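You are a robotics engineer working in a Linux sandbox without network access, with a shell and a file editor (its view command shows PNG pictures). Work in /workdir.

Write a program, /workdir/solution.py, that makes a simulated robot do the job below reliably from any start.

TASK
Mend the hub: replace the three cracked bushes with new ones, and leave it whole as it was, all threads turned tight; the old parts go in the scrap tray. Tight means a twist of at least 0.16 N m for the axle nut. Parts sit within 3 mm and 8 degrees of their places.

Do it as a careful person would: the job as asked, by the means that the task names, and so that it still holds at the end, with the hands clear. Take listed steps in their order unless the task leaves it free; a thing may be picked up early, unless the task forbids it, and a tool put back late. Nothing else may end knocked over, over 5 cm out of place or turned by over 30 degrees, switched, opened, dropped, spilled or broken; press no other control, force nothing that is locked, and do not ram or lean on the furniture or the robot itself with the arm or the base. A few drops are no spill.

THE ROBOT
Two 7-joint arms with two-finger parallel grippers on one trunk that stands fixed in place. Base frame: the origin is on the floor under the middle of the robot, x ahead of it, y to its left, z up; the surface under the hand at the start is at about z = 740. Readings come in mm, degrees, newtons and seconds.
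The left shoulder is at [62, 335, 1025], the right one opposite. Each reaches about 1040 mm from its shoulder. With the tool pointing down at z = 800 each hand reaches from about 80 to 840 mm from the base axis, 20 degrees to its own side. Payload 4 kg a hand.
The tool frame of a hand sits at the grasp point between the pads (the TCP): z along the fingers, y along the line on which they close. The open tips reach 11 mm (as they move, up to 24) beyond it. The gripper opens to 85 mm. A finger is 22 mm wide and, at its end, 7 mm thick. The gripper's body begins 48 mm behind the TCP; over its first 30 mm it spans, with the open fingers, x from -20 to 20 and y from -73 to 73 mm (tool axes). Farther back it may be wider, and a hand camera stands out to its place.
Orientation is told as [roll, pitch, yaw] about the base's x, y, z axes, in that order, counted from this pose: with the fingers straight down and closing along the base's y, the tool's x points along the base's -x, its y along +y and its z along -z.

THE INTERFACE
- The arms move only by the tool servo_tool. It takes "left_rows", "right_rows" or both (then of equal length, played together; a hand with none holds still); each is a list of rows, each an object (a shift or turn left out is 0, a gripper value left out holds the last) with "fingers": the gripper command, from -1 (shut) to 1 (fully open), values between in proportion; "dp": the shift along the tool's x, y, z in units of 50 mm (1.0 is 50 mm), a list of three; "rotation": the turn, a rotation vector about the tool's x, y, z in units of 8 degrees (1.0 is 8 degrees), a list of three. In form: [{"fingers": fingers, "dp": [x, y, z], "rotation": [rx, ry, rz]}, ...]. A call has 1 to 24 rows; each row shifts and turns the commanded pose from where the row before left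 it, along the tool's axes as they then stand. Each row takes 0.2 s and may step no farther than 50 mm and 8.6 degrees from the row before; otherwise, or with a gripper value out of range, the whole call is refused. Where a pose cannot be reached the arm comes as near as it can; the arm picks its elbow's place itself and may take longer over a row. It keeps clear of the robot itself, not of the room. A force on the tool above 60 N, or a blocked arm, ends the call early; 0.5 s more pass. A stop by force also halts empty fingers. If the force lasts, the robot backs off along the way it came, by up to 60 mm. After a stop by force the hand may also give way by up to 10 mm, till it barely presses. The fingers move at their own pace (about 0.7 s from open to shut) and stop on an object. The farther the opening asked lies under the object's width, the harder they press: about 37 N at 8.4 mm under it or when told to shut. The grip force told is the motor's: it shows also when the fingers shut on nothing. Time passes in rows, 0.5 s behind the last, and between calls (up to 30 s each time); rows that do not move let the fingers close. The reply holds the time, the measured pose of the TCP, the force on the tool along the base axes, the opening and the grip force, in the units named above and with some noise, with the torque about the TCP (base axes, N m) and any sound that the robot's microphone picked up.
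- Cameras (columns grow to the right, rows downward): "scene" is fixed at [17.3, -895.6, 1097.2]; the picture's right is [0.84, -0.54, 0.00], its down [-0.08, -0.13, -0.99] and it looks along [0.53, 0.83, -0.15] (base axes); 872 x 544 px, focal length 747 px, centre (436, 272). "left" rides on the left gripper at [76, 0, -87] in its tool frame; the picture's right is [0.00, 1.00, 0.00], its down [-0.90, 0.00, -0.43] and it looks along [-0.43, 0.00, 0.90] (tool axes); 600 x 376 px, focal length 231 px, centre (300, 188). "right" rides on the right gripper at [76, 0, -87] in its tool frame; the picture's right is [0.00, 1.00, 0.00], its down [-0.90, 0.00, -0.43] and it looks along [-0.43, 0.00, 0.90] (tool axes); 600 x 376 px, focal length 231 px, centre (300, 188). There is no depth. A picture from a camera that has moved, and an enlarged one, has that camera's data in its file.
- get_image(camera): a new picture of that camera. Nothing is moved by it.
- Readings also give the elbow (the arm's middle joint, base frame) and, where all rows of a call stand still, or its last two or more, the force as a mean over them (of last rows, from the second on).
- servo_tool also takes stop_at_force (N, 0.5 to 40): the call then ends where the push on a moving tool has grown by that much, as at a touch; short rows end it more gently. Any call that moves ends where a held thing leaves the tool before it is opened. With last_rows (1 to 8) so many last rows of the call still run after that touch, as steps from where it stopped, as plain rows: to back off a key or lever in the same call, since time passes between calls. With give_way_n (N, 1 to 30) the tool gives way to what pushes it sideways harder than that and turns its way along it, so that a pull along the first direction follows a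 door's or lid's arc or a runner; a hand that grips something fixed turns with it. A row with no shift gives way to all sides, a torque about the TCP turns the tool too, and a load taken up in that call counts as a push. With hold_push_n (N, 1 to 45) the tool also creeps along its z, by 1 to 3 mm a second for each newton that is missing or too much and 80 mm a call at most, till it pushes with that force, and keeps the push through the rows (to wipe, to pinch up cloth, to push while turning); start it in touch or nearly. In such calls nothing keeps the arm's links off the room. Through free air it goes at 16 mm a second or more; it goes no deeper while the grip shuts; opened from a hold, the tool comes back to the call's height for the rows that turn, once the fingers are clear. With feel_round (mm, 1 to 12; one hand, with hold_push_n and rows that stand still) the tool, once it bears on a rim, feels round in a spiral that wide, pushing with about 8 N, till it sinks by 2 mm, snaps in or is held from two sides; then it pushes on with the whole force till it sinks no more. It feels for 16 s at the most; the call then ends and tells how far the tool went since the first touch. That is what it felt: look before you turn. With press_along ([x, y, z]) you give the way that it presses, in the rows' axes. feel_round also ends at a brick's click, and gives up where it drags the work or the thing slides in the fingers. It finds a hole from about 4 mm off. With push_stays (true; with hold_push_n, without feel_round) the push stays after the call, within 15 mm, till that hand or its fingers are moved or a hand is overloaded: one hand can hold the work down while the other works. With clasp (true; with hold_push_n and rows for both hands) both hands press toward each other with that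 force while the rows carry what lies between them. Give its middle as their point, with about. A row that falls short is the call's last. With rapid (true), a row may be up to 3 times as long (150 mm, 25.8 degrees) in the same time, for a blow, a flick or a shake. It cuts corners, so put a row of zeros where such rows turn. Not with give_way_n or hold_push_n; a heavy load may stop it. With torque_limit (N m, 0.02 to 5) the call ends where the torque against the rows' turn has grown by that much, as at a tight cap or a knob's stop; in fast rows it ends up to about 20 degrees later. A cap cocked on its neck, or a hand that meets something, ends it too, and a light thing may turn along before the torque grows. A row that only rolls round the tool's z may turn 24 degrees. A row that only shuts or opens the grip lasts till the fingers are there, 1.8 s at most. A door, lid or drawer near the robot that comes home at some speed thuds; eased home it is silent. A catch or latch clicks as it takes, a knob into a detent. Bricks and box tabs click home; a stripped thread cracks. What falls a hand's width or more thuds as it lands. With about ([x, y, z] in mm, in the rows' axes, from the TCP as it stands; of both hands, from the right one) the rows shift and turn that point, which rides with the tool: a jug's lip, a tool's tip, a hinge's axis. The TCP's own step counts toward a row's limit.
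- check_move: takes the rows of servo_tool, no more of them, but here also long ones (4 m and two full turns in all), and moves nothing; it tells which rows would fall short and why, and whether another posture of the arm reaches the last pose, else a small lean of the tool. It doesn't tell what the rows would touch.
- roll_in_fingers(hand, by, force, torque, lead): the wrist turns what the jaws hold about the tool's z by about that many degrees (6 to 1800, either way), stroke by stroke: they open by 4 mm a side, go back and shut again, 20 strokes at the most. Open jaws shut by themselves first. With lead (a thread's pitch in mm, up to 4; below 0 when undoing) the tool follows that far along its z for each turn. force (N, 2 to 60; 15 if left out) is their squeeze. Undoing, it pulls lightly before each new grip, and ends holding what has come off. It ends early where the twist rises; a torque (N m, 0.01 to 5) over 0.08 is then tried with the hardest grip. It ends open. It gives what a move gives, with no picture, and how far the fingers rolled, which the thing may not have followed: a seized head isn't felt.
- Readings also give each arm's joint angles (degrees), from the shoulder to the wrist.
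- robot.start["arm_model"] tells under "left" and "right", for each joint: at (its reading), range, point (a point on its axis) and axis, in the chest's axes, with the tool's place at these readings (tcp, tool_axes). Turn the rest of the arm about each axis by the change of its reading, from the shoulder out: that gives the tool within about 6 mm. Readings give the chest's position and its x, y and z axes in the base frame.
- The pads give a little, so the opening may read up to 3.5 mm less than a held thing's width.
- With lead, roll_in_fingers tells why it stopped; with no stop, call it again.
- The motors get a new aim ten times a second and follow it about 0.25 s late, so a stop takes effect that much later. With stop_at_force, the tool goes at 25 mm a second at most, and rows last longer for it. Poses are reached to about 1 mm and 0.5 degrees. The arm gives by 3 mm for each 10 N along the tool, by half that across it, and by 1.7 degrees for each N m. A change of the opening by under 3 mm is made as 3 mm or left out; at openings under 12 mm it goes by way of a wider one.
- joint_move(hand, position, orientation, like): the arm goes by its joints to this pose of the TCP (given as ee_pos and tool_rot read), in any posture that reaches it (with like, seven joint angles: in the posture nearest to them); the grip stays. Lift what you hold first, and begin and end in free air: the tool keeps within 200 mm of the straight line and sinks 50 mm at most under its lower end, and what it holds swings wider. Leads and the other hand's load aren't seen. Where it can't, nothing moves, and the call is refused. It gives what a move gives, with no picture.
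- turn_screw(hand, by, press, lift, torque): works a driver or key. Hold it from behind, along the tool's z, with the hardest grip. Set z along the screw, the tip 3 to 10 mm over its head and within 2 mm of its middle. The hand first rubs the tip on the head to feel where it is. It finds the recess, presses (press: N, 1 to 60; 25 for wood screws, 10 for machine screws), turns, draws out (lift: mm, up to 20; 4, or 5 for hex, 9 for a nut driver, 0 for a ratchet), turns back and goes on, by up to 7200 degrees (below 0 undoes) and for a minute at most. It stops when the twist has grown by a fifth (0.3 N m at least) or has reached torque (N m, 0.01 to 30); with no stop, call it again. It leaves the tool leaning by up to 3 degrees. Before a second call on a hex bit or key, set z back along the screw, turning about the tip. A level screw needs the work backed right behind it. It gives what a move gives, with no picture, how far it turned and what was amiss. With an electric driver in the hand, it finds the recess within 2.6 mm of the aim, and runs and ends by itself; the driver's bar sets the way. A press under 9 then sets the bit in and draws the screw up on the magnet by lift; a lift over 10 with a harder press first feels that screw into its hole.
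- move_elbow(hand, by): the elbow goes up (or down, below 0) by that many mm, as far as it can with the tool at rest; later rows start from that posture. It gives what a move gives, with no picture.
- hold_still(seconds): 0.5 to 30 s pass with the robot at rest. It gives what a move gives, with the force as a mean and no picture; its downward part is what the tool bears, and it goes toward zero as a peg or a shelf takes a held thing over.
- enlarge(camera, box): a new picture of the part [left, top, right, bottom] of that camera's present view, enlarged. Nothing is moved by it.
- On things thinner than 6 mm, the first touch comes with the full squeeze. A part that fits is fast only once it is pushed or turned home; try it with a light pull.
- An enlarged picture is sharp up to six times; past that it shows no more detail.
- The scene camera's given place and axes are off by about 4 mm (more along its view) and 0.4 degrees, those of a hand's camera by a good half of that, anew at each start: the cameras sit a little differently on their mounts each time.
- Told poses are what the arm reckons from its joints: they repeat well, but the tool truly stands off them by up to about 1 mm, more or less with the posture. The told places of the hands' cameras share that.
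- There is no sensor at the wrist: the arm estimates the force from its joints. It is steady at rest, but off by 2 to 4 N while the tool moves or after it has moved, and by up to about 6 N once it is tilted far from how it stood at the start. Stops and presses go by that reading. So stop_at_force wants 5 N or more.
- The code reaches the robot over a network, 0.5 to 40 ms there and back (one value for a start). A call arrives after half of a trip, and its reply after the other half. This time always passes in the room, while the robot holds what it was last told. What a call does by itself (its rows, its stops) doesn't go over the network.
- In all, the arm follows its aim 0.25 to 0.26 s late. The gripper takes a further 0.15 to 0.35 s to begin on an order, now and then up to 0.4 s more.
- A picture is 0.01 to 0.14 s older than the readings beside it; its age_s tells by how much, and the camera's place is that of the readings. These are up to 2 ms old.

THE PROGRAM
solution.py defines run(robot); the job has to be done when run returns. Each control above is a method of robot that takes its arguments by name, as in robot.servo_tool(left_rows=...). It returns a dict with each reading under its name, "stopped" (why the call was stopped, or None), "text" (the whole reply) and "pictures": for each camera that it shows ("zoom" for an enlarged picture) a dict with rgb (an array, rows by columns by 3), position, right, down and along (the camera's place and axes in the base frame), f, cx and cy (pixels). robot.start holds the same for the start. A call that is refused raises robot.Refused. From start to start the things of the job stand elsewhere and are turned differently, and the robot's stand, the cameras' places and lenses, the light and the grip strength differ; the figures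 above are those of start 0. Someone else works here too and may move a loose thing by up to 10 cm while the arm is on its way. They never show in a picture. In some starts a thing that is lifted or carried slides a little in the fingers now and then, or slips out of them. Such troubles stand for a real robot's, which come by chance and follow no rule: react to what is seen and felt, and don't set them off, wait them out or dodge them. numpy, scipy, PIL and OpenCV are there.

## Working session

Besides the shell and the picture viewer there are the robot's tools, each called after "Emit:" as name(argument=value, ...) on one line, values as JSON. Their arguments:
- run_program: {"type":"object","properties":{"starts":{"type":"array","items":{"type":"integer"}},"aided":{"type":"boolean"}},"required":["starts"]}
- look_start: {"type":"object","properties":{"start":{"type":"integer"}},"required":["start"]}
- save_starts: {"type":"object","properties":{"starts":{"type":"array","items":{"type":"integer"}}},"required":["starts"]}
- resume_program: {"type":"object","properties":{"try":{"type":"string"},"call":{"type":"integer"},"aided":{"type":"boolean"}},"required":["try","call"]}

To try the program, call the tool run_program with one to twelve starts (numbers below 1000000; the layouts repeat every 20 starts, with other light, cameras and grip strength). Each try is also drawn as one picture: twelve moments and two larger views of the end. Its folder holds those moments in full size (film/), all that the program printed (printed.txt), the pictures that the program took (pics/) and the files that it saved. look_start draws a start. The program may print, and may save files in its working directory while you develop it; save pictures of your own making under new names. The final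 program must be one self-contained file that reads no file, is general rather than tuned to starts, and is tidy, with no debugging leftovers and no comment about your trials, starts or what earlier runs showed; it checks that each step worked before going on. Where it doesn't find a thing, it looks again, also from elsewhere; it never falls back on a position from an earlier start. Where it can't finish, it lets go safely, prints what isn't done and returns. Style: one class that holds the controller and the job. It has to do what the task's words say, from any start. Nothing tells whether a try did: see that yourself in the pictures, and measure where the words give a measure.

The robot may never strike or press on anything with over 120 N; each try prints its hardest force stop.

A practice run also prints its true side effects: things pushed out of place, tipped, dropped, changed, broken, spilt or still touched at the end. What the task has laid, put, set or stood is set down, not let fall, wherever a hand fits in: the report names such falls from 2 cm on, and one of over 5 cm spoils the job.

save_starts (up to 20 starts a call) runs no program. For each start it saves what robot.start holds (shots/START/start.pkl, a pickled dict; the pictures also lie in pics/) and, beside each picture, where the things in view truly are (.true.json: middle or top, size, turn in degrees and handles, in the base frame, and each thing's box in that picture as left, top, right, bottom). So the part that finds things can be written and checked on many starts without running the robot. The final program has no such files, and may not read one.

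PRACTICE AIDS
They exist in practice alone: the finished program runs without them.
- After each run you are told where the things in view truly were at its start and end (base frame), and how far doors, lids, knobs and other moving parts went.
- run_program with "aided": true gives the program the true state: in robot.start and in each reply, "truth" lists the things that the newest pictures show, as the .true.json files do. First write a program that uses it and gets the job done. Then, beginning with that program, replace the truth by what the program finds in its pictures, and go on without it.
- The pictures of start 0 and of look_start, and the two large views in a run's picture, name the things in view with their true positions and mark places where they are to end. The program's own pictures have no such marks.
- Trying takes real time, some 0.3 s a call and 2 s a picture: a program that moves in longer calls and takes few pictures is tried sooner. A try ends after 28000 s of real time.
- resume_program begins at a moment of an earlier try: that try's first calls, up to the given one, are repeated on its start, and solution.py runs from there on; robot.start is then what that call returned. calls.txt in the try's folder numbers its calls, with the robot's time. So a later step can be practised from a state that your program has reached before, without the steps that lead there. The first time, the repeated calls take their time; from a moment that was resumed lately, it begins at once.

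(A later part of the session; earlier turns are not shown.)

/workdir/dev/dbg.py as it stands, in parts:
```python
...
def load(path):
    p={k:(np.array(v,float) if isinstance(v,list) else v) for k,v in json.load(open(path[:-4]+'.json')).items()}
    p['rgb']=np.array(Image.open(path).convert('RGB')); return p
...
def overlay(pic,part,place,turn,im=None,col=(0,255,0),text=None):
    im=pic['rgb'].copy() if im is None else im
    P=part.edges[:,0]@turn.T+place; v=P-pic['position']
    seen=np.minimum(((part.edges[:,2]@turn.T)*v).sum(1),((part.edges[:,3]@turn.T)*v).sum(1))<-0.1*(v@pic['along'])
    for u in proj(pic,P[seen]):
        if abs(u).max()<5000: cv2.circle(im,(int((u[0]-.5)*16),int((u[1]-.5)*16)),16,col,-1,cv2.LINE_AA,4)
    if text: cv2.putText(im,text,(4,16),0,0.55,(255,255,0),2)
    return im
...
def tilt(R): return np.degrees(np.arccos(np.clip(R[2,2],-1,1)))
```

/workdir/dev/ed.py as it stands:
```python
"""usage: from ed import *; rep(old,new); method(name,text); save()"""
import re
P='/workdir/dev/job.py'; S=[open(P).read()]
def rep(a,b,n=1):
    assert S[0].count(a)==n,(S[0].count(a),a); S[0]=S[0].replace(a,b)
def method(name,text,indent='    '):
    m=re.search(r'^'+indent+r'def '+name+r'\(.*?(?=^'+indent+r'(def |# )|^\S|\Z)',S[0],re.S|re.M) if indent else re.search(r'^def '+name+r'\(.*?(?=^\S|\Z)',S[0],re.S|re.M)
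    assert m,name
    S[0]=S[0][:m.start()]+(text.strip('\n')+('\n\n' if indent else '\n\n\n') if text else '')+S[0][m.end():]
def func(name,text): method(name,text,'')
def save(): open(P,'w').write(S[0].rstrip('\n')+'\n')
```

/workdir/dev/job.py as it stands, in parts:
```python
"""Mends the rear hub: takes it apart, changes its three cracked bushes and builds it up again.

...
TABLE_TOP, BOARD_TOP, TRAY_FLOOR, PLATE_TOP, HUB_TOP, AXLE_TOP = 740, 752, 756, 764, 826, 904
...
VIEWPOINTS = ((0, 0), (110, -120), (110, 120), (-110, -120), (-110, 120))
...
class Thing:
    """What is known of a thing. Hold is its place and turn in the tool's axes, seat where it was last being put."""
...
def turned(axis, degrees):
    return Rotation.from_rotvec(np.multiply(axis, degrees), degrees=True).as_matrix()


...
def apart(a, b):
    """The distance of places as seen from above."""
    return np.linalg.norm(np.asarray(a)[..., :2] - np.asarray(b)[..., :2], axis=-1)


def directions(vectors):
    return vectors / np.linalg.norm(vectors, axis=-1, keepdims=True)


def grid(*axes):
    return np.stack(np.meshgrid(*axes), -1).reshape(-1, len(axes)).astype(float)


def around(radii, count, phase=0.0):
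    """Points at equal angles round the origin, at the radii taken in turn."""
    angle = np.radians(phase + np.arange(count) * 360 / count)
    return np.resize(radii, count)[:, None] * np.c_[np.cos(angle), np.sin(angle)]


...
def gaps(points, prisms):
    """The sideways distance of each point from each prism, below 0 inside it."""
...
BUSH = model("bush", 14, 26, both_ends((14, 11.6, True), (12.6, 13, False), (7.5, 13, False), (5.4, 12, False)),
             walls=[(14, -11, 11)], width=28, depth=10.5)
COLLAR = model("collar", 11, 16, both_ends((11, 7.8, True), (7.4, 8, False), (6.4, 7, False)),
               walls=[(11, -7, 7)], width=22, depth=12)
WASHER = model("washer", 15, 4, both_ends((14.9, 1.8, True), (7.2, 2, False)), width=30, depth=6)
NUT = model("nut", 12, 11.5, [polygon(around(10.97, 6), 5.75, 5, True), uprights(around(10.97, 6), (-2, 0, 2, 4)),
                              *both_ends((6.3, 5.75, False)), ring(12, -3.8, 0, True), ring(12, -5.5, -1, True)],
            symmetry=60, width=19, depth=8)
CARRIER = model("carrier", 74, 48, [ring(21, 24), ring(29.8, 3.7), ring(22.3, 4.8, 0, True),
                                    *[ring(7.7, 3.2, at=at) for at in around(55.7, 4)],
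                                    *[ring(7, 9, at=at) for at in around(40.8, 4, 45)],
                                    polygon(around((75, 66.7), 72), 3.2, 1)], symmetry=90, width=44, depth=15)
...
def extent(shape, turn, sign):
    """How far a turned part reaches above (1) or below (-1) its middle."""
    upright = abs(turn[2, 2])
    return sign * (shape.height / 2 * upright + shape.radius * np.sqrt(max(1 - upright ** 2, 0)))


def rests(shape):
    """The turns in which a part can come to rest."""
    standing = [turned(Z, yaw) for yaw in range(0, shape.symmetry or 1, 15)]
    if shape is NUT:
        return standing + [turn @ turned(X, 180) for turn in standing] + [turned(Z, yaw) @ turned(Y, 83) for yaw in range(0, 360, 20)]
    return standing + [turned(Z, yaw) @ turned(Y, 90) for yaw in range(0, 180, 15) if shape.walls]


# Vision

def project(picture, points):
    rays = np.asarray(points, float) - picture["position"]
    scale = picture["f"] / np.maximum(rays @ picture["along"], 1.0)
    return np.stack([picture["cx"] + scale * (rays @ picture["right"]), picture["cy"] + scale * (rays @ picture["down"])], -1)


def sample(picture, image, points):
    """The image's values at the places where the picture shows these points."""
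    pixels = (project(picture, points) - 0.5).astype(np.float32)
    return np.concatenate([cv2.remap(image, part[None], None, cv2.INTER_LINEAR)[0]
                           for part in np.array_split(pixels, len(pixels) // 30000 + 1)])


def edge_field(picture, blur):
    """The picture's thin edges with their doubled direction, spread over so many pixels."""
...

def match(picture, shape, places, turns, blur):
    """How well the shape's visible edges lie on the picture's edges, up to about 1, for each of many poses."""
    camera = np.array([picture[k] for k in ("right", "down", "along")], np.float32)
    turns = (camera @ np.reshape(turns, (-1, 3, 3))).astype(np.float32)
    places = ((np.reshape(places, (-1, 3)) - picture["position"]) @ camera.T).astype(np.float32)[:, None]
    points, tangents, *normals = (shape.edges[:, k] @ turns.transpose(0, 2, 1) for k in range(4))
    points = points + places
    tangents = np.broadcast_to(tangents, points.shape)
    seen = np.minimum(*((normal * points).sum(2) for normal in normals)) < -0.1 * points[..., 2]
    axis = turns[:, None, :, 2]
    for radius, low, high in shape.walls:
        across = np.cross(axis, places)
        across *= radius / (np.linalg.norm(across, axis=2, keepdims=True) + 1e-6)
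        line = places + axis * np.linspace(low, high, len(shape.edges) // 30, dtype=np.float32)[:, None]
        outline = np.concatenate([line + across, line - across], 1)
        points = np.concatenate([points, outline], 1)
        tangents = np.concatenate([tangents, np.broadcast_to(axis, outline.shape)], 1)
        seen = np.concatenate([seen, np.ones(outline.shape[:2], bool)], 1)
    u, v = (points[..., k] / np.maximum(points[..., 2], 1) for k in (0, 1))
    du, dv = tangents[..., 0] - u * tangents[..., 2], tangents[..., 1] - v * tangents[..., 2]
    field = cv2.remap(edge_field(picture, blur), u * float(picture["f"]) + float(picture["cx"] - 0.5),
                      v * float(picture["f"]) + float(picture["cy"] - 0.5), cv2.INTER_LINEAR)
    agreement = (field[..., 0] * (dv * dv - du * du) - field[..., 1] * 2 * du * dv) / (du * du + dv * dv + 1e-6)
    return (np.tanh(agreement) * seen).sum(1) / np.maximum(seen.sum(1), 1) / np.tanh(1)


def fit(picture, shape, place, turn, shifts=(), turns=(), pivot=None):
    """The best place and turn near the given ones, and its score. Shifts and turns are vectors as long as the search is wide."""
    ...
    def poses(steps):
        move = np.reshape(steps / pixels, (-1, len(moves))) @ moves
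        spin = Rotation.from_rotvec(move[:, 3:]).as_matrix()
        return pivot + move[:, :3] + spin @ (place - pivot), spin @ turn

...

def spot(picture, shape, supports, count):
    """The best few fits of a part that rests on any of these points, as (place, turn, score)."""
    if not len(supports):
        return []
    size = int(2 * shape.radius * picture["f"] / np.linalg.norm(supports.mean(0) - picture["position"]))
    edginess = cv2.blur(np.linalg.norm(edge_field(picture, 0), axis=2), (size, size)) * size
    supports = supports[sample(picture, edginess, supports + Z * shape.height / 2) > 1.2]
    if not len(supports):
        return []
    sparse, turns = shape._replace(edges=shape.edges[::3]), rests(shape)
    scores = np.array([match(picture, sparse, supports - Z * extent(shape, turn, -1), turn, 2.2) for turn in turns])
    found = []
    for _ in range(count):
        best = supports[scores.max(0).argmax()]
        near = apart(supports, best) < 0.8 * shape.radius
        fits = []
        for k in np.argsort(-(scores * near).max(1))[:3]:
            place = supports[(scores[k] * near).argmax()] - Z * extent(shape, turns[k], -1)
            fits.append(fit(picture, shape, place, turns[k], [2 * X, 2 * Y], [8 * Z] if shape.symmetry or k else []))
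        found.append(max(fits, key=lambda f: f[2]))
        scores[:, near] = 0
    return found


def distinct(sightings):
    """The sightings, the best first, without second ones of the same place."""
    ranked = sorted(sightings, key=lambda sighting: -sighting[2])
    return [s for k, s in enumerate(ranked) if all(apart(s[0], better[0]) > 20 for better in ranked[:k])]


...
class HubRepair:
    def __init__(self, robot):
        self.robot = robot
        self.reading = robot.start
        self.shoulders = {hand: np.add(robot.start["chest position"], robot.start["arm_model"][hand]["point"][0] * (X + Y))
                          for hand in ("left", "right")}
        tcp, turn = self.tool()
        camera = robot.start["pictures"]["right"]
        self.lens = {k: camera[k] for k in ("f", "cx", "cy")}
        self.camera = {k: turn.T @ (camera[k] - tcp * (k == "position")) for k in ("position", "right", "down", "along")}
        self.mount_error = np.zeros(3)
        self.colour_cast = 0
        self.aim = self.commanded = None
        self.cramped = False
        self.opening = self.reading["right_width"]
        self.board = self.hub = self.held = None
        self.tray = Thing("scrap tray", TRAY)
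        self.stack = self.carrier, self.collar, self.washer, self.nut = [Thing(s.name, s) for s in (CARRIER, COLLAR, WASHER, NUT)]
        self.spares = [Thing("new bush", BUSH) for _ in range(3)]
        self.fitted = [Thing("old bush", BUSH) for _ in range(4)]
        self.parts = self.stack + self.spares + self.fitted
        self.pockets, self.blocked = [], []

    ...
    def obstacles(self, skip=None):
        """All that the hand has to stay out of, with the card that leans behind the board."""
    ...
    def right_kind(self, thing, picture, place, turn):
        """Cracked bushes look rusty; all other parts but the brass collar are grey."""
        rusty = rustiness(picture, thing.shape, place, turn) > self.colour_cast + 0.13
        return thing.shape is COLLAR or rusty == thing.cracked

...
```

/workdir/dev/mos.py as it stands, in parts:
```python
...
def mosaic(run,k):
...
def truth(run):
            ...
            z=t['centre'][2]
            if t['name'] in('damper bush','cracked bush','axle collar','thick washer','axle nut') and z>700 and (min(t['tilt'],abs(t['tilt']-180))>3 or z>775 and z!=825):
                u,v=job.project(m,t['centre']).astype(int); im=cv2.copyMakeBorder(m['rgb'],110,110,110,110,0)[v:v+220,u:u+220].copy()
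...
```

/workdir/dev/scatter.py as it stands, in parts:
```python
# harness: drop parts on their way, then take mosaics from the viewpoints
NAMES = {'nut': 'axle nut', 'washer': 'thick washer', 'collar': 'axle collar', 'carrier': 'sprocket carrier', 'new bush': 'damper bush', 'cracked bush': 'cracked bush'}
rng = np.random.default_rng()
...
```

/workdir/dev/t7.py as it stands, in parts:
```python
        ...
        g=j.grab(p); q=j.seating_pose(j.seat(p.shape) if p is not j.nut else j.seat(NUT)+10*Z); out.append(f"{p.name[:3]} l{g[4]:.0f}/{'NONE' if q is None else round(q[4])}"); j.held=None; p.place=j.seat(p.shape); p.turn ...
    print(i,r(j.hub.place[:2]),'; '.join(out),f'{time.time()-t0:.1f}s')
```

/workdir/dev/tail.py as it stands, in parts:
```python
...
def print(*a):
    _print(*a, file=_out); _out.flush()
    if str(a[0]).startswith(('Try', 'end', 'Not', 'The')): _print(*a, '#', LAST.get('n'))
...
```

View /workdir/v/a.png

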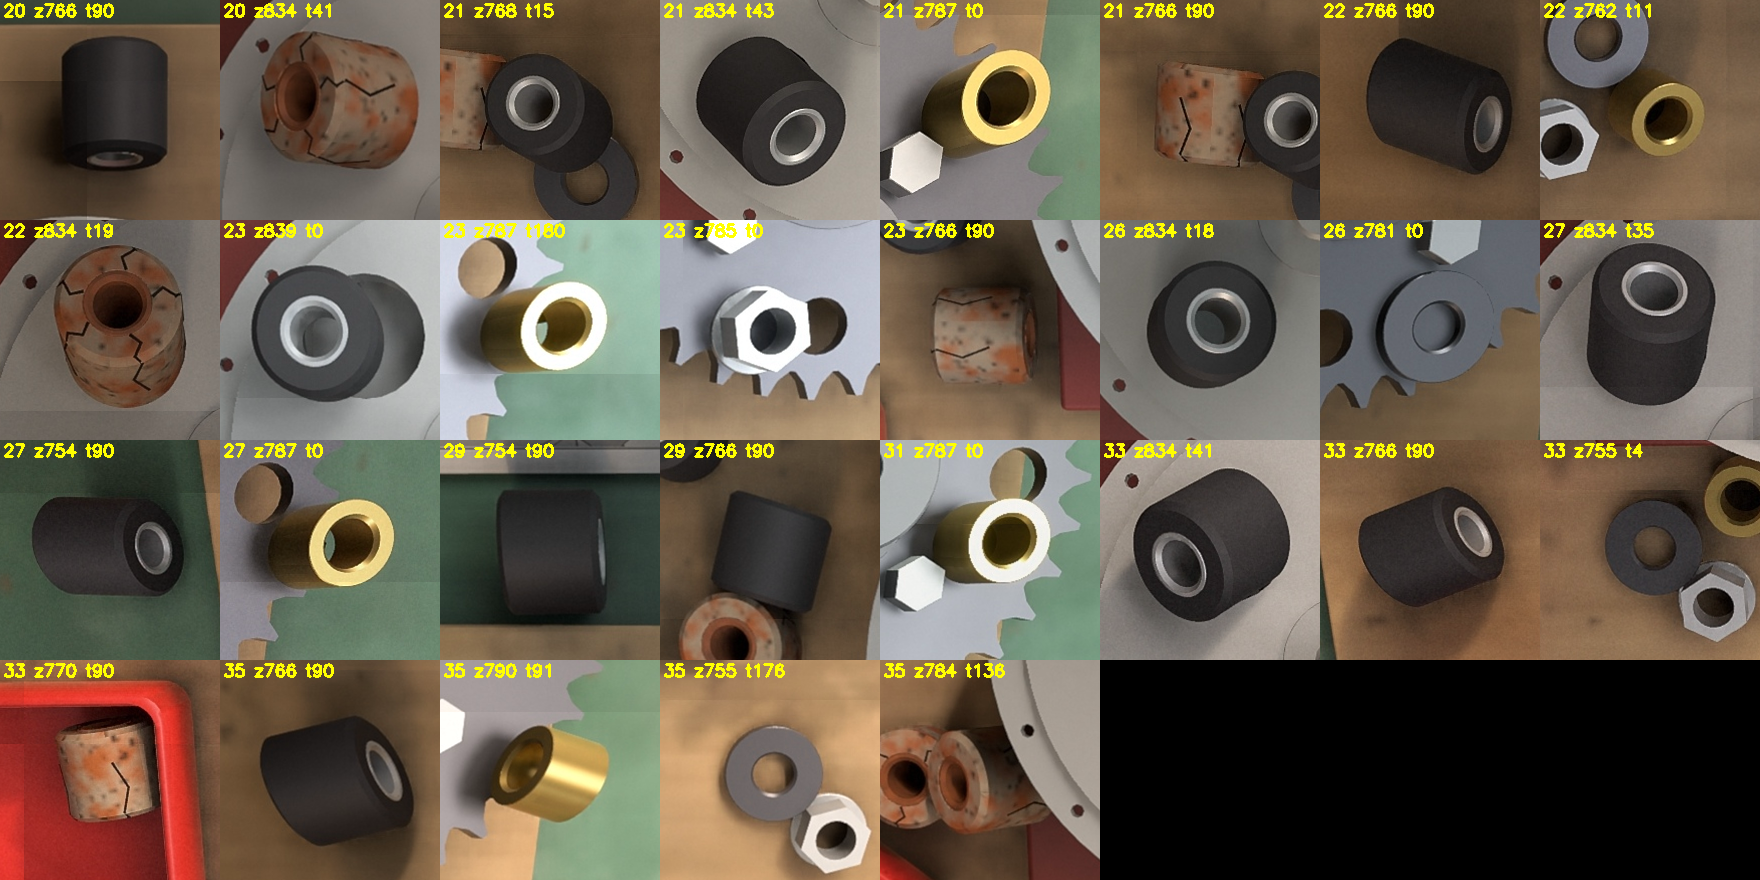

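```bash
cd /workdir/dev && cp job.py job_0350.py && cat > e1.py <<'EOF'
from ed import *
rep('''def match(picture, shape, places, turns, blur):
    """How well the shape's visible edges lie on the picture's edges, up to about 1, for each of many poses."""''',
'''def match(picture, shape, places, turns, blur, evenly=False):
    """How well the shape's visible edges lie on the picture's edges, up to about 1, for each of many poses.

    Evenly, the worst of four edge directions counts, so that straight lines can't pass for a part.
    """''')
rep('''    agreement = (field[..., 0] * (dv * dv - du * du) - field[..., 1] * 2 * du * dv) / (du * du + dv * dv + 1e-6)
    return (np.tanh(agreement) * seen).sum(1) / np.maximum(seen.sum(1), 1) / np.tanh(1)
''','''    cos, sin = np.array([dv * dv - du * du, -2 * du * dv]) / (du * du + dv * dv + 1e-6)
    agreement = np.tanh(field[..., 0] * cos + field[..., 1] * sin) / np.tanh(1)
    weights = [seen * (1 + lobe) ** 2 for lobe in (cos, -cos, sin, -sin)] if evenly else [seen]
    return np.min([(agreement * weight).sum(1) / np.maximum(weight.sum(1), 1) for weight in weights], 0)
''')
save()
EOF
python3 e1.py && cat > t11.py <<'EOF'
import sys,time,pickle,numpy as np,cv2
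import job,mos,ov
from job import *
from job import _Un if False else None
EOF
cat > t11.py <<'EOF'
import sys,time,pickle,numpy as np,cv2
import job,mos,ov
from job import *
class Un(pickle.Unpickler):
    def persistent_load(s,n): return getattr(job,n)
KIND={'damper bush':('new bush',BUSH),'cracked bush':('cracked bush',BUSH),'axle collar':('collar',COLLAR),'thick washer':('washer',WASHER),'axle nut':('nut',NUT),'sprocket carrier':('carrier',CARRIER)}
rng=np.random.default_rng(0)
class Fake(HubRepair):
    def __init__(s,run):
        s.run_=run; s.__dict__.update(Un(open(f'/workdir/runs/{run}/state4.pkl','rb')).load())
        s.parts=[]
        for t in mos.truth(run):
            if t['name'] in KIND and t['centre'][2]>700:
                name,shape=KIND[t['name']]
                p=s.carrier if shape is CARRIER else Thing(name,shape,cracked=name[0:2]=='cr')
                p.place=np.array(t['centre'],float); p.true=t
                if shape is not CARRIER: p.turn=turned(Y,t['tilt'])
                s.parts.append(p)
        s.opening=85; s.pics=0
    def overlook(s,shift=(0,0)): s.k=VIEWPOINTS.index(tuple(shift)); s.m=mos.mosaic(s.run_,s.k); s.aim=np.array([*s.m['tool'][0],-180,13])
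    def tool(s): return s.m['tool']
    def picture(s,place=None,reach=None):
        m=s.m; s.pics+=1
        cam={**m,'f':m['f']/6,'cx':m['cx']/6,'cy':m['cy']/6}; size=np.array([600,376.])
        depth=max((place-cam['position'])@cam['along'],50)
        part=size*np.clip(reach*cam['f']/depth/cam['cy'],1/6,1)
        corner=np.clip(project(cam,place)-part/2,0,size-part)
        a,b,c,d=np.round(6*np.r_[corner,corner+part]).astype(int); k=600/(c-a); d=min(b+int(round(376/k)),2256); b=d-int(round(376/k))
        im=m['rgb'][b:d,a:c]
        if k<0.9:
            im=cv2.resize(im,(600,376),interpolation=cv2.INTER_AREA)
            im=np.clip(cv2.GaussianBlur(im,(0,0),0.6)+rng.normal(0,1.5,im.shape),0,255).astype(np.uint8)
        return {**{q:m[q] for q in ('position','right','down','along')},'rgb':im,'f':m['f']*k,'cx':(m['cx']-a)*k,'cy':(m['cy']-b)*k}
    def targets(s):
        return [p for p in s.parts if p.shape is not CARRIER and p.place[2]!=825]
def r(v): return np.round(v).astype(int).tolist()
EOF
cat > t12.py <<'EOF'
# stage 1 only: rank of the true thing
from t11 import *
def candidates(self,thing,shift):
    self.overlook(shift)
    shape, surfaces, prisms, found = thing.shape, np.array(self.surfaces(thing)), self.obstacles(thing), []
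    for cell in self.board.place + (grid((-92, 96), (-265, 0, 265), [6]) + (shift[0] / 2, shift[1], 0)) @ self.board.turn.T:
        supports = cell + grid(np.arange(-95, 96, 2.5), np.arange(-133, 135, 2.5), [0]) @ self.board.turn.T
        supports[:, 2] = np.where(gaps(supports, surfaces) < 0, surfaces[:, 6], TABLE_TOP).max(1)
        blocked = ((gaps(supports, prisms) < 5) & (prisms[:, 6] > supports[:, 2:])).any(1)
        picture = self.picture(cell, 105 + shape.radius)
        supports=supports[~blocked]
        if not len(supports): continue
        size = int(2 * shape.radius * picture["f"] / np.linalg.norm(supports.mean(0) - picture["position"]))
        edginess = cv2.blur(np.linalg.norm(edge_field(picture, 0), axis=2), (size, size)) * size
        supports = supports[sample(picture, edginess, supports + Z * shape.height / 2) > 1.2]
        if not len(supports): continue
        sparse, turns = shape._replace(edges=shape.edges[::3]), rests(shape)
        scores = np.array([match(picture, sparse, supports - Z * extent(shape, turn, -1), turn, 2.2, EVEN) for turn in turns])
        for _ in range(8):
            k,i=np.unravel_index(scores.argmax(),scores.shape)
            place=supports[i]-Z*extent(shape,turns[k],-1)
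            if self.right_kind(thing,picture,place,turns[k]): found.append((place,turns[k],scores[k,i]))
            scores[:,apart(supports,supports[i])<1.2*shape.radius]=0
    return distinct(found)
EVEN=int(sys.argv[1])
for run in mos.RUNS:
    j=Fake(run); out=[]
    for p in j.targets():
        true=p.place; p.place=None; t0=time.time()
        c=candidates(j,p,VIEWPOINTS[0]); p.place=true
        k=[i for i,s in enumerate(c) if apart(s[0],true)<12]
        f=[s[2] for s in c if apart(s[0],true)>=12]
        out.append(f"{p.name[:3]}{p.true['tilt']}:"+(f"#{k[0]} {c[k[0]][2]:.2f}" if k else 'NONE')+f"/{max(f,default=0):.2f}")
    print(run[9:],' | '.join(out),f'{time.time()-t0:.1f}s',flush=True)
EOF
(python3 t12.py 0 > /tmp/a0.txt 2>&1 &) ; python3 t12.py 1 > /tmp/a1.txt 2>&1; sleep 5; cat /tmp/a0.txt; echo; cat /tmp/a1.txt
```

```text
20 new0:#0 0.87/0.69 | new0:#0 1.00/0.69 | new90:#0 0.75/0.67 | col0:#0 0.91/0.69 | was0:#0 1.04/0.66 | nut0:#2 0.72/0.72 | cra41:#3 0.53/0.54 | cra0:#0 0.67/0.53 3.1s
21 new15:#0 0.83/0.74 | new0:#0 0.99/0.73 | new43:#9 0.53/0.73 | col0:#0 0.93/0.85 | was0:#1 0.61/1.02 | nut0:#0 0.92/0.72 | cra90:NONE/0.65 | cra0:#0 0.81/0.65 2.9s
22 new0:#0 1.03/0.69 | new0:#0 1.07/0.67 | new90:#0 0.79/0.68 | col11:#0 0.75/0.71 | was0:#0 1.07/0.62 | nut0:#0 0.88/0.69 | cra19:#1 0.64/0.64 3.3s
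23 new0:#0 0.97/0.67 | new0:#0 0.99/0.66 | new0:#0 0.95/0.68 | col180:#0 0.83/0.75 | was0:#0 1.08/0.53 | nut0:#0 0.76/0.75 | cra0:#0 0.79/0.64 | cra90:#3 0.54/0.64 2.7s
26 new0:#0 0.94/0.64 | new18:#0 0.91/0.63 | col180:#1 0.84/0.87 | was0:#0 0.89/0.36 | nut0:#0 0.87/0.69 | cra0:#2 0.62/0.65 | cra180:#0 0.88/0.62 3.3s
27 new0:#0 1.00/0.67 | new35:#1 0.67/0.68 | new90:#0 0.90/0.67 | col0:#0 0.92/0.81 | was0:#0 0.96/0.56 | nut0:#0 0.93/0.65 | cra0:#0 0.79/0.61 | cra0:#0 0.73/0.61 3.3s
29 new0:#0 0.95/0.66 | new90:NONE/0.67 | new90:#1 0.66/0.66 | was180:#0 1.00/0.65 | nut180:#1 0.73/0.76 | cra180:#0 0.78/0.69 | cra0:#0 0.79/0.69 3.0s
31 new0:#0 0.97/0.64 | new0:#0 0.96/0.65 | new0:#0 1.00/0.65 | col0:#0 0.90/0.72 | was0:#0 1.10/0.64 | nut0:#0 0.86/0.72 | cra0:#1 0.61/0.63 | cra0:#0 0.65/0.62 2.8s
33 new41:#0 0.65/0.64 | new90:#0 0.90/0.63 | new0:#0 1.02/0.65 | col0:#0 0.86/0.73 | was4:#0 0.89/0.50 | nut0:#0 0.84/0.70 | cra0:#3 0.56/0.63 | cra90:NONE/0.63 3.0s
35 new90:#0 0.66/0.63 | new0:#0 0.96/0.62 | new0:#0 0.93/0.62 | col91:#0 0.82/0.74 | was176:#0 0.95/0.51 | nut0:#0 0.74/0.72 | cra0:#10 0.51/0.74 | cra136:NONE/0.73 2.6s

20 new0:#0 0.80/0.56 | new0:#0 0.96/0.58 | new90:#1 0.51/0.56 | col0:#0 0.87/0.59 | was0:#0 1.02/0.59 | nut0:#1 0.58/0.59 | cra41:#0 0.44/0.34 | cra0:#0 0.58/0.35 3.6s
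21 new15:#0 0.72/0.67 | new0:#0 0.92/0.66 | new43:#2 0.48/0.65 | col0:#0 0.81/0.65 | was0:#3 0.39/0.98 | nut0:#0 0.77/0.59 | cra90:#3 0.35/0.53 | cra0:#0 0.73/0.52 3.5s
22 new0:#0 0.97/0.65 | new0:#0 1.04/0.65 | new90:#0 0.69/0.63 | col11:#0 0.71/0.42 | was0:#0 1.02/0.58 | nut0:#0 0.70/0.58 | cra19:#0 0.55/0.33 3.9s
23 new0:#0 0.88/0.61 | new0:#0 0.91/0.61 | new0:#0 0.91/0.61 | col180:#0 0.75/0.64 | was0:#0 1.01/0.48 | nut0:#1 0.65/0.66 | cra0:#0 0.72/0.27 | cra90:#0 0.48/0.31 3.4s
26 new0:#0 0.90/0.30 | new18:#0 0.85/0.29 | col180:#0 0.79/0.47 | was0:#0 0.83/0.25 | nut0:#0 0.67/0.45 | cra0:#0 0.60/0.29 | cra180:#0 0.87/0.31 3.9s
27 new0:#0 0.95/0.66 | new35:#1 0.56/0.66 | new90:#0 0.82/0.66 | col0:#0 0.89/0.75 | was0:#0 0.94/0.50 | nut0:#0 0.83/0.57 | cra0:#0 0.74/0.58 | cra0:#0 0.68/0.57 4.0s
29 new0:#0 0.93/0.64 | new90:NONE/0.65 | new90:#2 0.52/0.64 | was180:#0 0.95/0.57 | nut180:#1 0.60/0.62 | cra180:#0 0.72/0.42 | cra0:#0 0.75/0.43 3.3s
31 new0:#0 0.93/0.60 | new0:#0 0.93/0.59 | new0:#0 0.96/0.59 | col0:#0 0.87/0.50 | was0:#0 1.07/0.59 | nut0:#0 0.73/0.52 | cra0:#0 0.57/0.32 | cra0:#0 0.56/0.36 3.0s
33 new41:#0 0.53/0.46 | new90:#0 0.76/0.44 | new0:#0 1.00/0.46 | col0:#0 0.81/0.48 | was4:#0 0.82/0.35 | nut0:#0 0.69/0.57 | cra0:#0 0.49/0.32 | cra90:#0 0.39/0.32 2.9s
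35 new90:#1 0.41/0.52 | new0:#0 0.93/0.50 | new0:#0 0.92/0.50 | col91:#0 0.67/0.54 | was176:#0 0.88/0.48 | nut0:#0 0.63/0.46 | cra0:#0 0.39/0.38 | cra136:NONE/0.37 2.7s
```

```bash
cd /workdir/dev && cat > e2.py <<'EOF'
from ed import *
func('rests','''
def rests(shape):
    """The turns in which a part can come to rest on level ground."""
    standing = [turned(Z, yaw) for yaw in range(0, shape.symmetry or 1, 15)]
    if shape is NUT:
        return standing + [turn @ turned(X, 180) for turn in standing] + [turned(Z, yaw) @ turned(Y, 83) for yaw in range(0, 360, 20)]
    return standing + [turned(Z, yaw) @ turned(Y, 90) for yaw in range(0, 180, 15) if shape.walls]


def attitudes(shape):
    """Turns about 18 degrees apart that cover all the ways in which a part can lean."""
    return [turned(axis, lean) @ turned(Z, spin) for lean in range(0, {"nut": 181, "carrier": 55}.get(shape.name, 91), 18)
            for axis in np.pad(around(1, int(20 * np.sin(np.radians(lean))) + 1), ((0, 0), (0, 1)))
            for spin in range(0, shape.symmetry or 1, 20)]
''')
rep('''def spot(picture, shape, supports, count):''','''def fit_freely(picture, shape, place, reach):
    """Like fit, for a part that may lean in any way, anywhere within reach of the place."""
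    ray = directions(place - picture["position"])
    across = directions(np.cross(picture["down"], ray))
    upward = np.cross(across, ray)
    step = max(reach / 6, shape.radius / 12, 1.5)
    places = place + grid(*[np.arange(-reach, reach + 1, step)] * 2) @ (across, upward)
    blur = round(0.6 * step * picture["f"] / np.linalg.norm(place - picture["position"]), 1)
    turns = attitudes(shape)
    scores = np.array([match(picture, shape._replace(edges=shape.edges[::3]), places, turn, blur, True) for turn in turns])
    fits = []
    for k in np.argsort(-scores.max(1))[:3]:
        spins = 8 * turns[k].T[:3 if shape.symmetry else 2]
        fits.append(fit(picture, shape, places[scores[k].argmax()], turns[k], [step * across, step * upward, 10 * ray], spins))
    return max(fits, key=lambda f: f[2])


def spot(picture, shape, supports, count):''')
save()
EOF
python3 e2.py && cat > t13.py <<'EOF'
# stage 2: free fit of the candidates
import sys; sys.argv=sys.argv[:1]+['1']+sys.argv[1:]
src=open('t12.py').read().split('EVEN=')[0]; exec(src); EVEN=1
import dbg
tiles=[]
for run in mos.RUNS[int(sys.argv[2])::2]:
    j=Fake(run); seen=set()
    for p in j.targets():
        true=p.place; p.place=None
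        c=candidates(j,p,VIEWPOINTS[0]); p.place=true; out=[]
        for i,s in enumerate(c[:5]):
            good=apart(s[0],true)<14
            if not good and (p.name,tuple(r(s[0]/20))) in seen: continue
            seen.add((p.name,tuple(r(s[0]/20))))
            t0=time.time(); pic=j.picture(s[0],p.shape.radius+20); a,A,sc=fit_freely(pic,p.shape,s[0],10); ev=match(pic,p.shape,a,A,1.5,True)[0]
            if good: out.append(f"[TRUE#{i} {sc:.2f} {ev:.2f} d{r(a-true)} t{tilt(A):.0f}]")
            else:
                out.append(f"{sc:.2f} {ev:.2f}")
            if (good and sc<0.7) or (not good and sc>0.5):
                im=dbg.overlay(pic,p.shape,a,A,text='')[68:308,180:420].copy(); cv2.putText(im,f"{run[9:]} {p.name[:3]} {'T' if good else 'F'} {sc:.2f} {ev:.2f}",(3,16),0,0.55,(255,255,0),2); tiles.append(im)
        print(run[9:],p.name[:3],p.true['tilt'],' | '.join(out),f'{time.time()-t0:.1f}s',flush=True)
pickle.dump(tiles,open(f'/tmp/tiles{sys.argv[2]}.pkl','wb'))
EOF
export OMP_NUM_THREADS=1 OPENBLAS_NUM_THREADS=1; (timeout 560 python3 t13.py 0 > /tmp/a0.txt 2>&1 &) ; timeout 560 python3 t13.py 1 > /tmp/a1.txt 2>&1; sleep 10; cat /tmp/a0.txt /tmp/a1.txt
```

```text
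20 new 0 [TRUE#0 0.87 0.81 d[1, 1, -5] t7] | 0.54 0.52 | 0.22 0.04 | 0.95 0.91 | 0.82 0.80 0.5s
20 new 0 [TRUE#0 0.97 0.94 d[1, -2, -3] t0] | 0.85 0.80 0.6s
20 new 90 [TRUE#1 0.77 0.69 d[1, -1, 0] t90] | 0.40 0.14 0.5s
20 col 0 [TRUE#0 0.96 0.93 d[2, -3, -4] t1] | 0.48 0.45 | 0.69 -0.46 | 0.35 0.27 | 0.31 0.28 0.3s
20 was 0 [TRUE#0 1.02 1.01 d[3, -4, -7] t8] | 0.78 0.74 | 0.34 0.32 | 0.31 0.26 | 0.25 0.24 0.2s
20 nut 0 0.75 0.72 | [TRUE#1 0.95 0.82 d[1, -6, -9] t13] | 0.55 0.17 | 0.33 0.25 | 0.53 0.07 0.6s
20 cra 41 [TRUE#0 0.79 0.76 d[2, -2, -2] t41] | 0.39 0.26 | 0.38 0.24 | 0.24 0.20 | 0.30 0.22 0.5s
20 cra 0 [TRUE#0 0.82 0.80 d[1, -2, -3] t0] | 0.24 0.19 0.4s
22 new 0 [TRUE#0 0.98 0.96 d[2, -2, -1] t0] | 0.59 0.56 | 0.51 0.47 | 0.40 0.36 | 0.22 0.17 0.5s
22 new 0 [TRUE#0 0.97 0.95 d[1, -2, -1] t0] | 0.87 0.84 | 0.50 0.08 0.5s
22 new 90 [TRUE#0 0.86 0.84 d[1, -3, 1] t90] | 0.32 0.22 0.4s
22 col 11 [TRUE#0 0.97 0.95 d[-1, -3, -4] t12] | 0.47 0.16 | 0.43 0.39 | 0.67 -0.31 | 0.42 -0.17 0.3s
22 was 0 [TRUE#0 1.04 1.02 d[-1, -3, -3] t1] | 0.76 0.74 | 0.88 0.86 | 0.68 0.67 | 0.34 0.32 0.3s
22 nut 0 [TRUE#0 0.95 0.92 d[-1, -2, 1] t2] | 0.77 0.73 | 0.37 0.27 | 0.43 0.14 | 0.32 0.31 0.5s
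22 cra 19 [TRUE#0 0.86 0.83 d[0, -2, -2] t19] | 0.42 0.05 | 0.46 0.32 | 0.37 0.20 | 0.56 -0.02 0.5s
26 new 0 [TRUE#0 0.90 0.85 d[1, 0, -1] t0] | 0.43 -0.03 | 0.97 0.95 | 0.61 -0.13 | 0.46 -0.16 0.5s
26 new 18 [TRUE#0 0.96 0.95 d[1, 0, -1] t17] | 0.88 0.83 | 0.92 0.91 0.5s
26 col 180 [TRUE#0 0.97 0.91 d[-2, -1, -8] t8] | 0.45 0.25 | 0.44 0.12 | 0.38 0.34 | 0.28 0.15 0.3s
26 was 0 [TRUE#0 0.99 0.93 d[1, -2, -1] t1] | 0.35 0.12 | 1.08 0.42 | 0.57 0.55 | 0.98 0.03 0.4s
26 nut 0 [TRUE#0 0.97 0.89 d[1, 0, 1] t2] | 0.57 0.11 | 0.35 0.23 | 0.42 0.38 | 0.31 0.25 0.5s
26 cra 0 [TRUE#0 0.76 0.72 d[1, 2, -3] t9] | 0.25 0.17 | 0.41 0.38 | 0.65 0.55 | 0.38 0.29 0.4s
26 cra 180 [TRUE#0 0.84 0.82 d[0, 2, -5] t8] | 0.45 -0.06 | 0.51 -0.12 | 0.53 -0.04 0.4s
29 new 0 [TRUE#0 0.97 0.96 d[0, 0, -2] t0] | 0.52 0.47 | 0.53 0.51 | 0.51 0.48 | 0.24 0.18 0.5s
29 new 90 0.33 0.07 | 0.37 -0.08 | 0.92 0.87 0.5s
29 new 90 [TRUE#2 0.39 0.35 d[-3, -5, 14] t6] | 0.37 0.35 0.4s
29 was 180 [TRUE#0 1.00 0.94 d[-1, -2, -4] t2] | 0.78 0.74 | 0.77 0.74 | 0.37 0.36 | 0.65 0.65 0.2s
29 nut 180 0.45 0.31 | [TRUE#1 1.00 0.98 d[-3, -2, -8] t169] | 0.50 0.39 | 0.62 0.26 | 0.42 0.41 0.5s
29 cra 180 [TRUE#0 0.89 0.84 d[-1, 0, -2] t0] | 0.41 0.18 | 0.68 0.63 | 0.42 0.09 | 0.29 0.23 0.4s
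29 cra 0 [TRUE#0 0.84 0.78 d[0, 0, 1] t3] | 0.41 0.13 | 0.22 0.03 0.4s
33 new 41 [TRUE#0 0.91 0.86 d[1, 0, -1] t40] | 0.51 0.38 | 0.64 0.62 | 0.30 0.26 | 0.49 0.23 0.4s
33 new 90 [TRUE#0 0.92 0.84 d[1, -1, 0] t90] | 0.42 0.38 | 0.25 0.08 0.4s
33 new 0 [TRUE#0 0.97 0.95 d[1, -1, -1] t0] 0.4s
33 col 0 [TRUE#0 0.95 0.90 d[-3, 1, -11] t12] | 0.65 0.58 | 0.46 0.35 | 0.27 0.24 | 0.33 0.28 0.3s
33 was 4 [TRUE#0 0.95 0.89 d[-1, 0, -8] t11] | 0.73 0.68 | 0.91 0.12 | 0.45 0.45 | 0.63 0.01 0.3s
33 nut 0 [TRUE#0 0.97 0.86 d[-3, 1, -6] t25] | 0.46 0.39 | 0.43 0.28 | 0.41 0.36 | 0.52 0.22 0.5s
33 cra 0 [TRUE#0 0.72 0.66 d[0, 0, -2] t5] | 0.19 0.11 | 0.56 -0.06 | 0.51 0.03 | 0.20 0.18 0.4s
33 cra 90 [TRUE#0 0.56 0.50 d[2, -3, 6] t91] | 0.50 0.46 | 0.51 -0.15 0.4s
21 new 15 [TRUE#0 0.96 0.93 d[-1, 1, -2] t15] | 0.58 0.52 | 0.60 0.55 | 0.43 -0.11 | 0.42 -0.05 0.4s
21 new 0 [TRUE#0 0.99 0.96 d[-2, 1, -1] t0] | 0.27 0.17 | 0.48 -0.10 0.5s
21 new 43 [TRUE#2 0.98 0.95 d[0, 0, -2] t43] 0.4s
21 col 0 [TRUE#0 0.97 0.94 d[2, 0, -2] t1] | 0.70 0.65 | 0.47 0.14 | 0.38 0.30 | 0.36 0.33 0.4s
21 was 0 0.87 0.78 | 0.78 0.74 | [TRUE#2 0.76 0.65 d[-2, 4, -12] t24] | 0.42 0.00 | 0.56 0.54 0.2s
21 nut 0 [TRUE#0 0.93 0.84 d[-5, 3, -12] t19] | 0.72 0.64 | 0.54 0.40 | 0.45 0.34 | 0.37 0.27 0.6s
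21 cra 90 0.51 0.45 | 0.52 0.26 | 0.46 0.06 | 0.33 0.13 | [TRUE#4 0.72 0.69 d[-2, -19, -10] t23] 0.5s
21 cra 0 [TRUE#0 0.82 0.77 d[-2, -1, 0] t1] | 0.46 0.03 | 0.23 0.18 0.4s
23 new 0 [TRUE#0 0.99 0.96 d[0, 2, -3] t0] | 0.66 0.59 | 0.57 0.53 | 0.42 0.40 | 0.29 0.23 0.4s
23 new 0 [TRUE#0 0.89 0.83 d[-2, 3, -1] t2] | 0.35 0.04 0.5s
23 new 0 [TRUE#0 1.00 0.98 d[-1, 3, -3] t0] 0.4s
23 col 180 [TRUE#0 0.93 0.91 d[1, 0, -3] t0] | 0.93 0.91 | 0.59 0.06 | 0.44 0.31 | 0.39 0.32 0.3s
23 was 0 [TRUE#0 1.02 0.99 d[-1, 2, -2] t2] | 0.62 0.54 | 0.78 0.73 | 0.62 0.61 | 0.38 0.07 0.2s
23 nut 0 [TRUE#0 0.94 0.88 d[0, 2, 1] t2] | 0.56 0.47 | 0.42 0.35 | 0.63 0.60 | 0.58 0.02 0.8s
23 cra 0 [TRUE#0 0.79 0.74 d[-2, 2, -2] t1] | 0.44 -0.00 | 0.28 0.23 | 0.42 0.04 | 0.32 0.18 0.4s
23 cra 90 [TRUE#0 0.57 0.38 d[-10, 21, -77] t91] | 0.59 0.52 | 0.27 0.01 0.5s
27 new 0 [TRUE#0 0.95 0.93 d[2, 0, -1] t0] | 0.52 0.42 | 0.59 0.42 | 0.46 0.22 | 0.23 0.14 0.4s
27 new 35 [TRUE#1 0.97 0.95 d[1, 0, -2] t35] | 0.46 0.16 0.5s
27 new 90 [TRUE#0 0.91 0.89 d[1, 1, -1] t90] 0.4s
27 col 0 [TRUE#0 0.93 0.90 d[1, -1, -2] t1] | 0.93 0.90 | 0.62 -0.33 | 0.48 0.44 | 0.37 0.33 0.3s
27 was 0 [TRUE#0 0.98 0.96 d[1, 0, 0] t1] | 0.76 0.74 | 0.47 0.42 | 0.25 0.17 | 0.51 0.13 0.2s
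27 nut 0 [TRUE#0 0.96 0.91 d[0, 1, 3] t2] | 0.63 0.40 | 0.53 0.49 | 0.36 0.36 | 0.63 0.34 0.7s
27 cra 0 [TRUE#0 0.80 0.73 d[1, 0, 0] t0] | 0.64 0.57 | 0.51 0.46 | 0.52 0.19 | 0.21 0.19 0.4s
27 cra 0 [TRUE#0 0.83 0.76 d[1, -1, 2] t0] | 0.54 -0.03 | 0.45 0.37 0.4s
31 new 0 [TRUE#0 0.97 0.96 d[2, 1, -1] t0] | 0.56 0.47 | 0.56 0.50 | 0.73 0.60 | 0.57 0.53 0.5s
31 new 0 [TRUE#0 0.98 0.94 d[2, 1, -1] t0] | 0.52 0.16 0.5s
31 new 0 [TRUE#0 1.02 1.00 d[2, 0, -3] t0] 0.5s
31 col 0 [TRUE#0 0.93 0.92 d[2, -2, -4] t0] | 0.82 0.79 | 0.93 0.92 | 0.41 0.38 | 0.59 -0.15 0.3s
31 was 0 [TRUE#0 1.07 1.05 d[2, -2, -6] t3] | 0.79 0.75 | 0.76 0.70 | 0.67 0.16 | 0.41 0.36 0.3s
31 nut 0 [TRUE#0 0.76 0.68 d[1, 0, -8] t161] | 0.69 0.59 | 0.74 0.71 | 0.58 0.23 | 0.57 0.44 0.6s
31 cra 0 [TRUE#0 0.77 0.75 d[1, 2, -2] t8] | 0.39 0.19 | 0.38 0.29 | 0.46 0.27 | 0.42 -0.04 0.6s
31 cra 0 [TRUE#0 0.82 0.78 d[2, 1, 0] t0] | 0.32 -0.00 0.4s
35 new 90 0.52 0.42 | [TRUE#1 0.84 0.81 d[-2, 0, -4] t90] | 0.51 0.39 | 0.64 0.51 | 0.50 0.40 0.5s
35 new 0 [TRUE#0 0.94 0.89 d[-1, -1, -4] t0] | 0.25 0.21 0.4s
35 new 0 [TRUE#0 0.92 0.89 d[-2, 0, -3] t1] | 0.65 0.48 0.5s
35 col 91 [TRUE#0 0.91 0.88 d[-1, -1, -3] t91] | 0.71 -0.28 | 0.71 -0.34 | 0.41 0.21 | 0.37 0.34 0.2s
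35 was 176 [TRUE#0 1.00 0.99 d[-2, -2, -4] t6] | 0.70 0.67 | 0.71 0.67 | 0.30 0.05 | 0.19 0.17 0.3s
35 nut 0 [TRUE#0 0.83 0.76 d[-4, -4, -8] t10] | 0.62 0.48 | 0.52 0.34 | 0.61 0.23 | 0.80 -0.03 0.5s
35 cra 0 [TRUE#0 0.63 0.53 d[-2, -4, 3] t11] | 0.47 0.38 | 0.36 0.22 | 0.58 0.00 | 0.55 -0.00 0.5s
35 cra 136 0.59 0.38 | 0.35 0.03 0.5s
```

```bash
cd /workdir/dev && python3 -c "
import pickle,numpy as np,cv2
t=pickle.load(open('/tmp/tiles0.pkl','rb'))+pickle.load(open('/tmp/tiles1.pkl','rb')); print(len(t))
t=[cv2.resize(x,(160,160),interpolation=cv2.INTER_AREA) for x in t][:108]
t+=[t[0]*0]*(-len(t)%12)
cv2.imwrite('/workdir/v/a.png',np.vstack([np.hstack(t[i:i+12]) for i in range(0,len(t),12)])[...,::-1])"
```

```text
118
```

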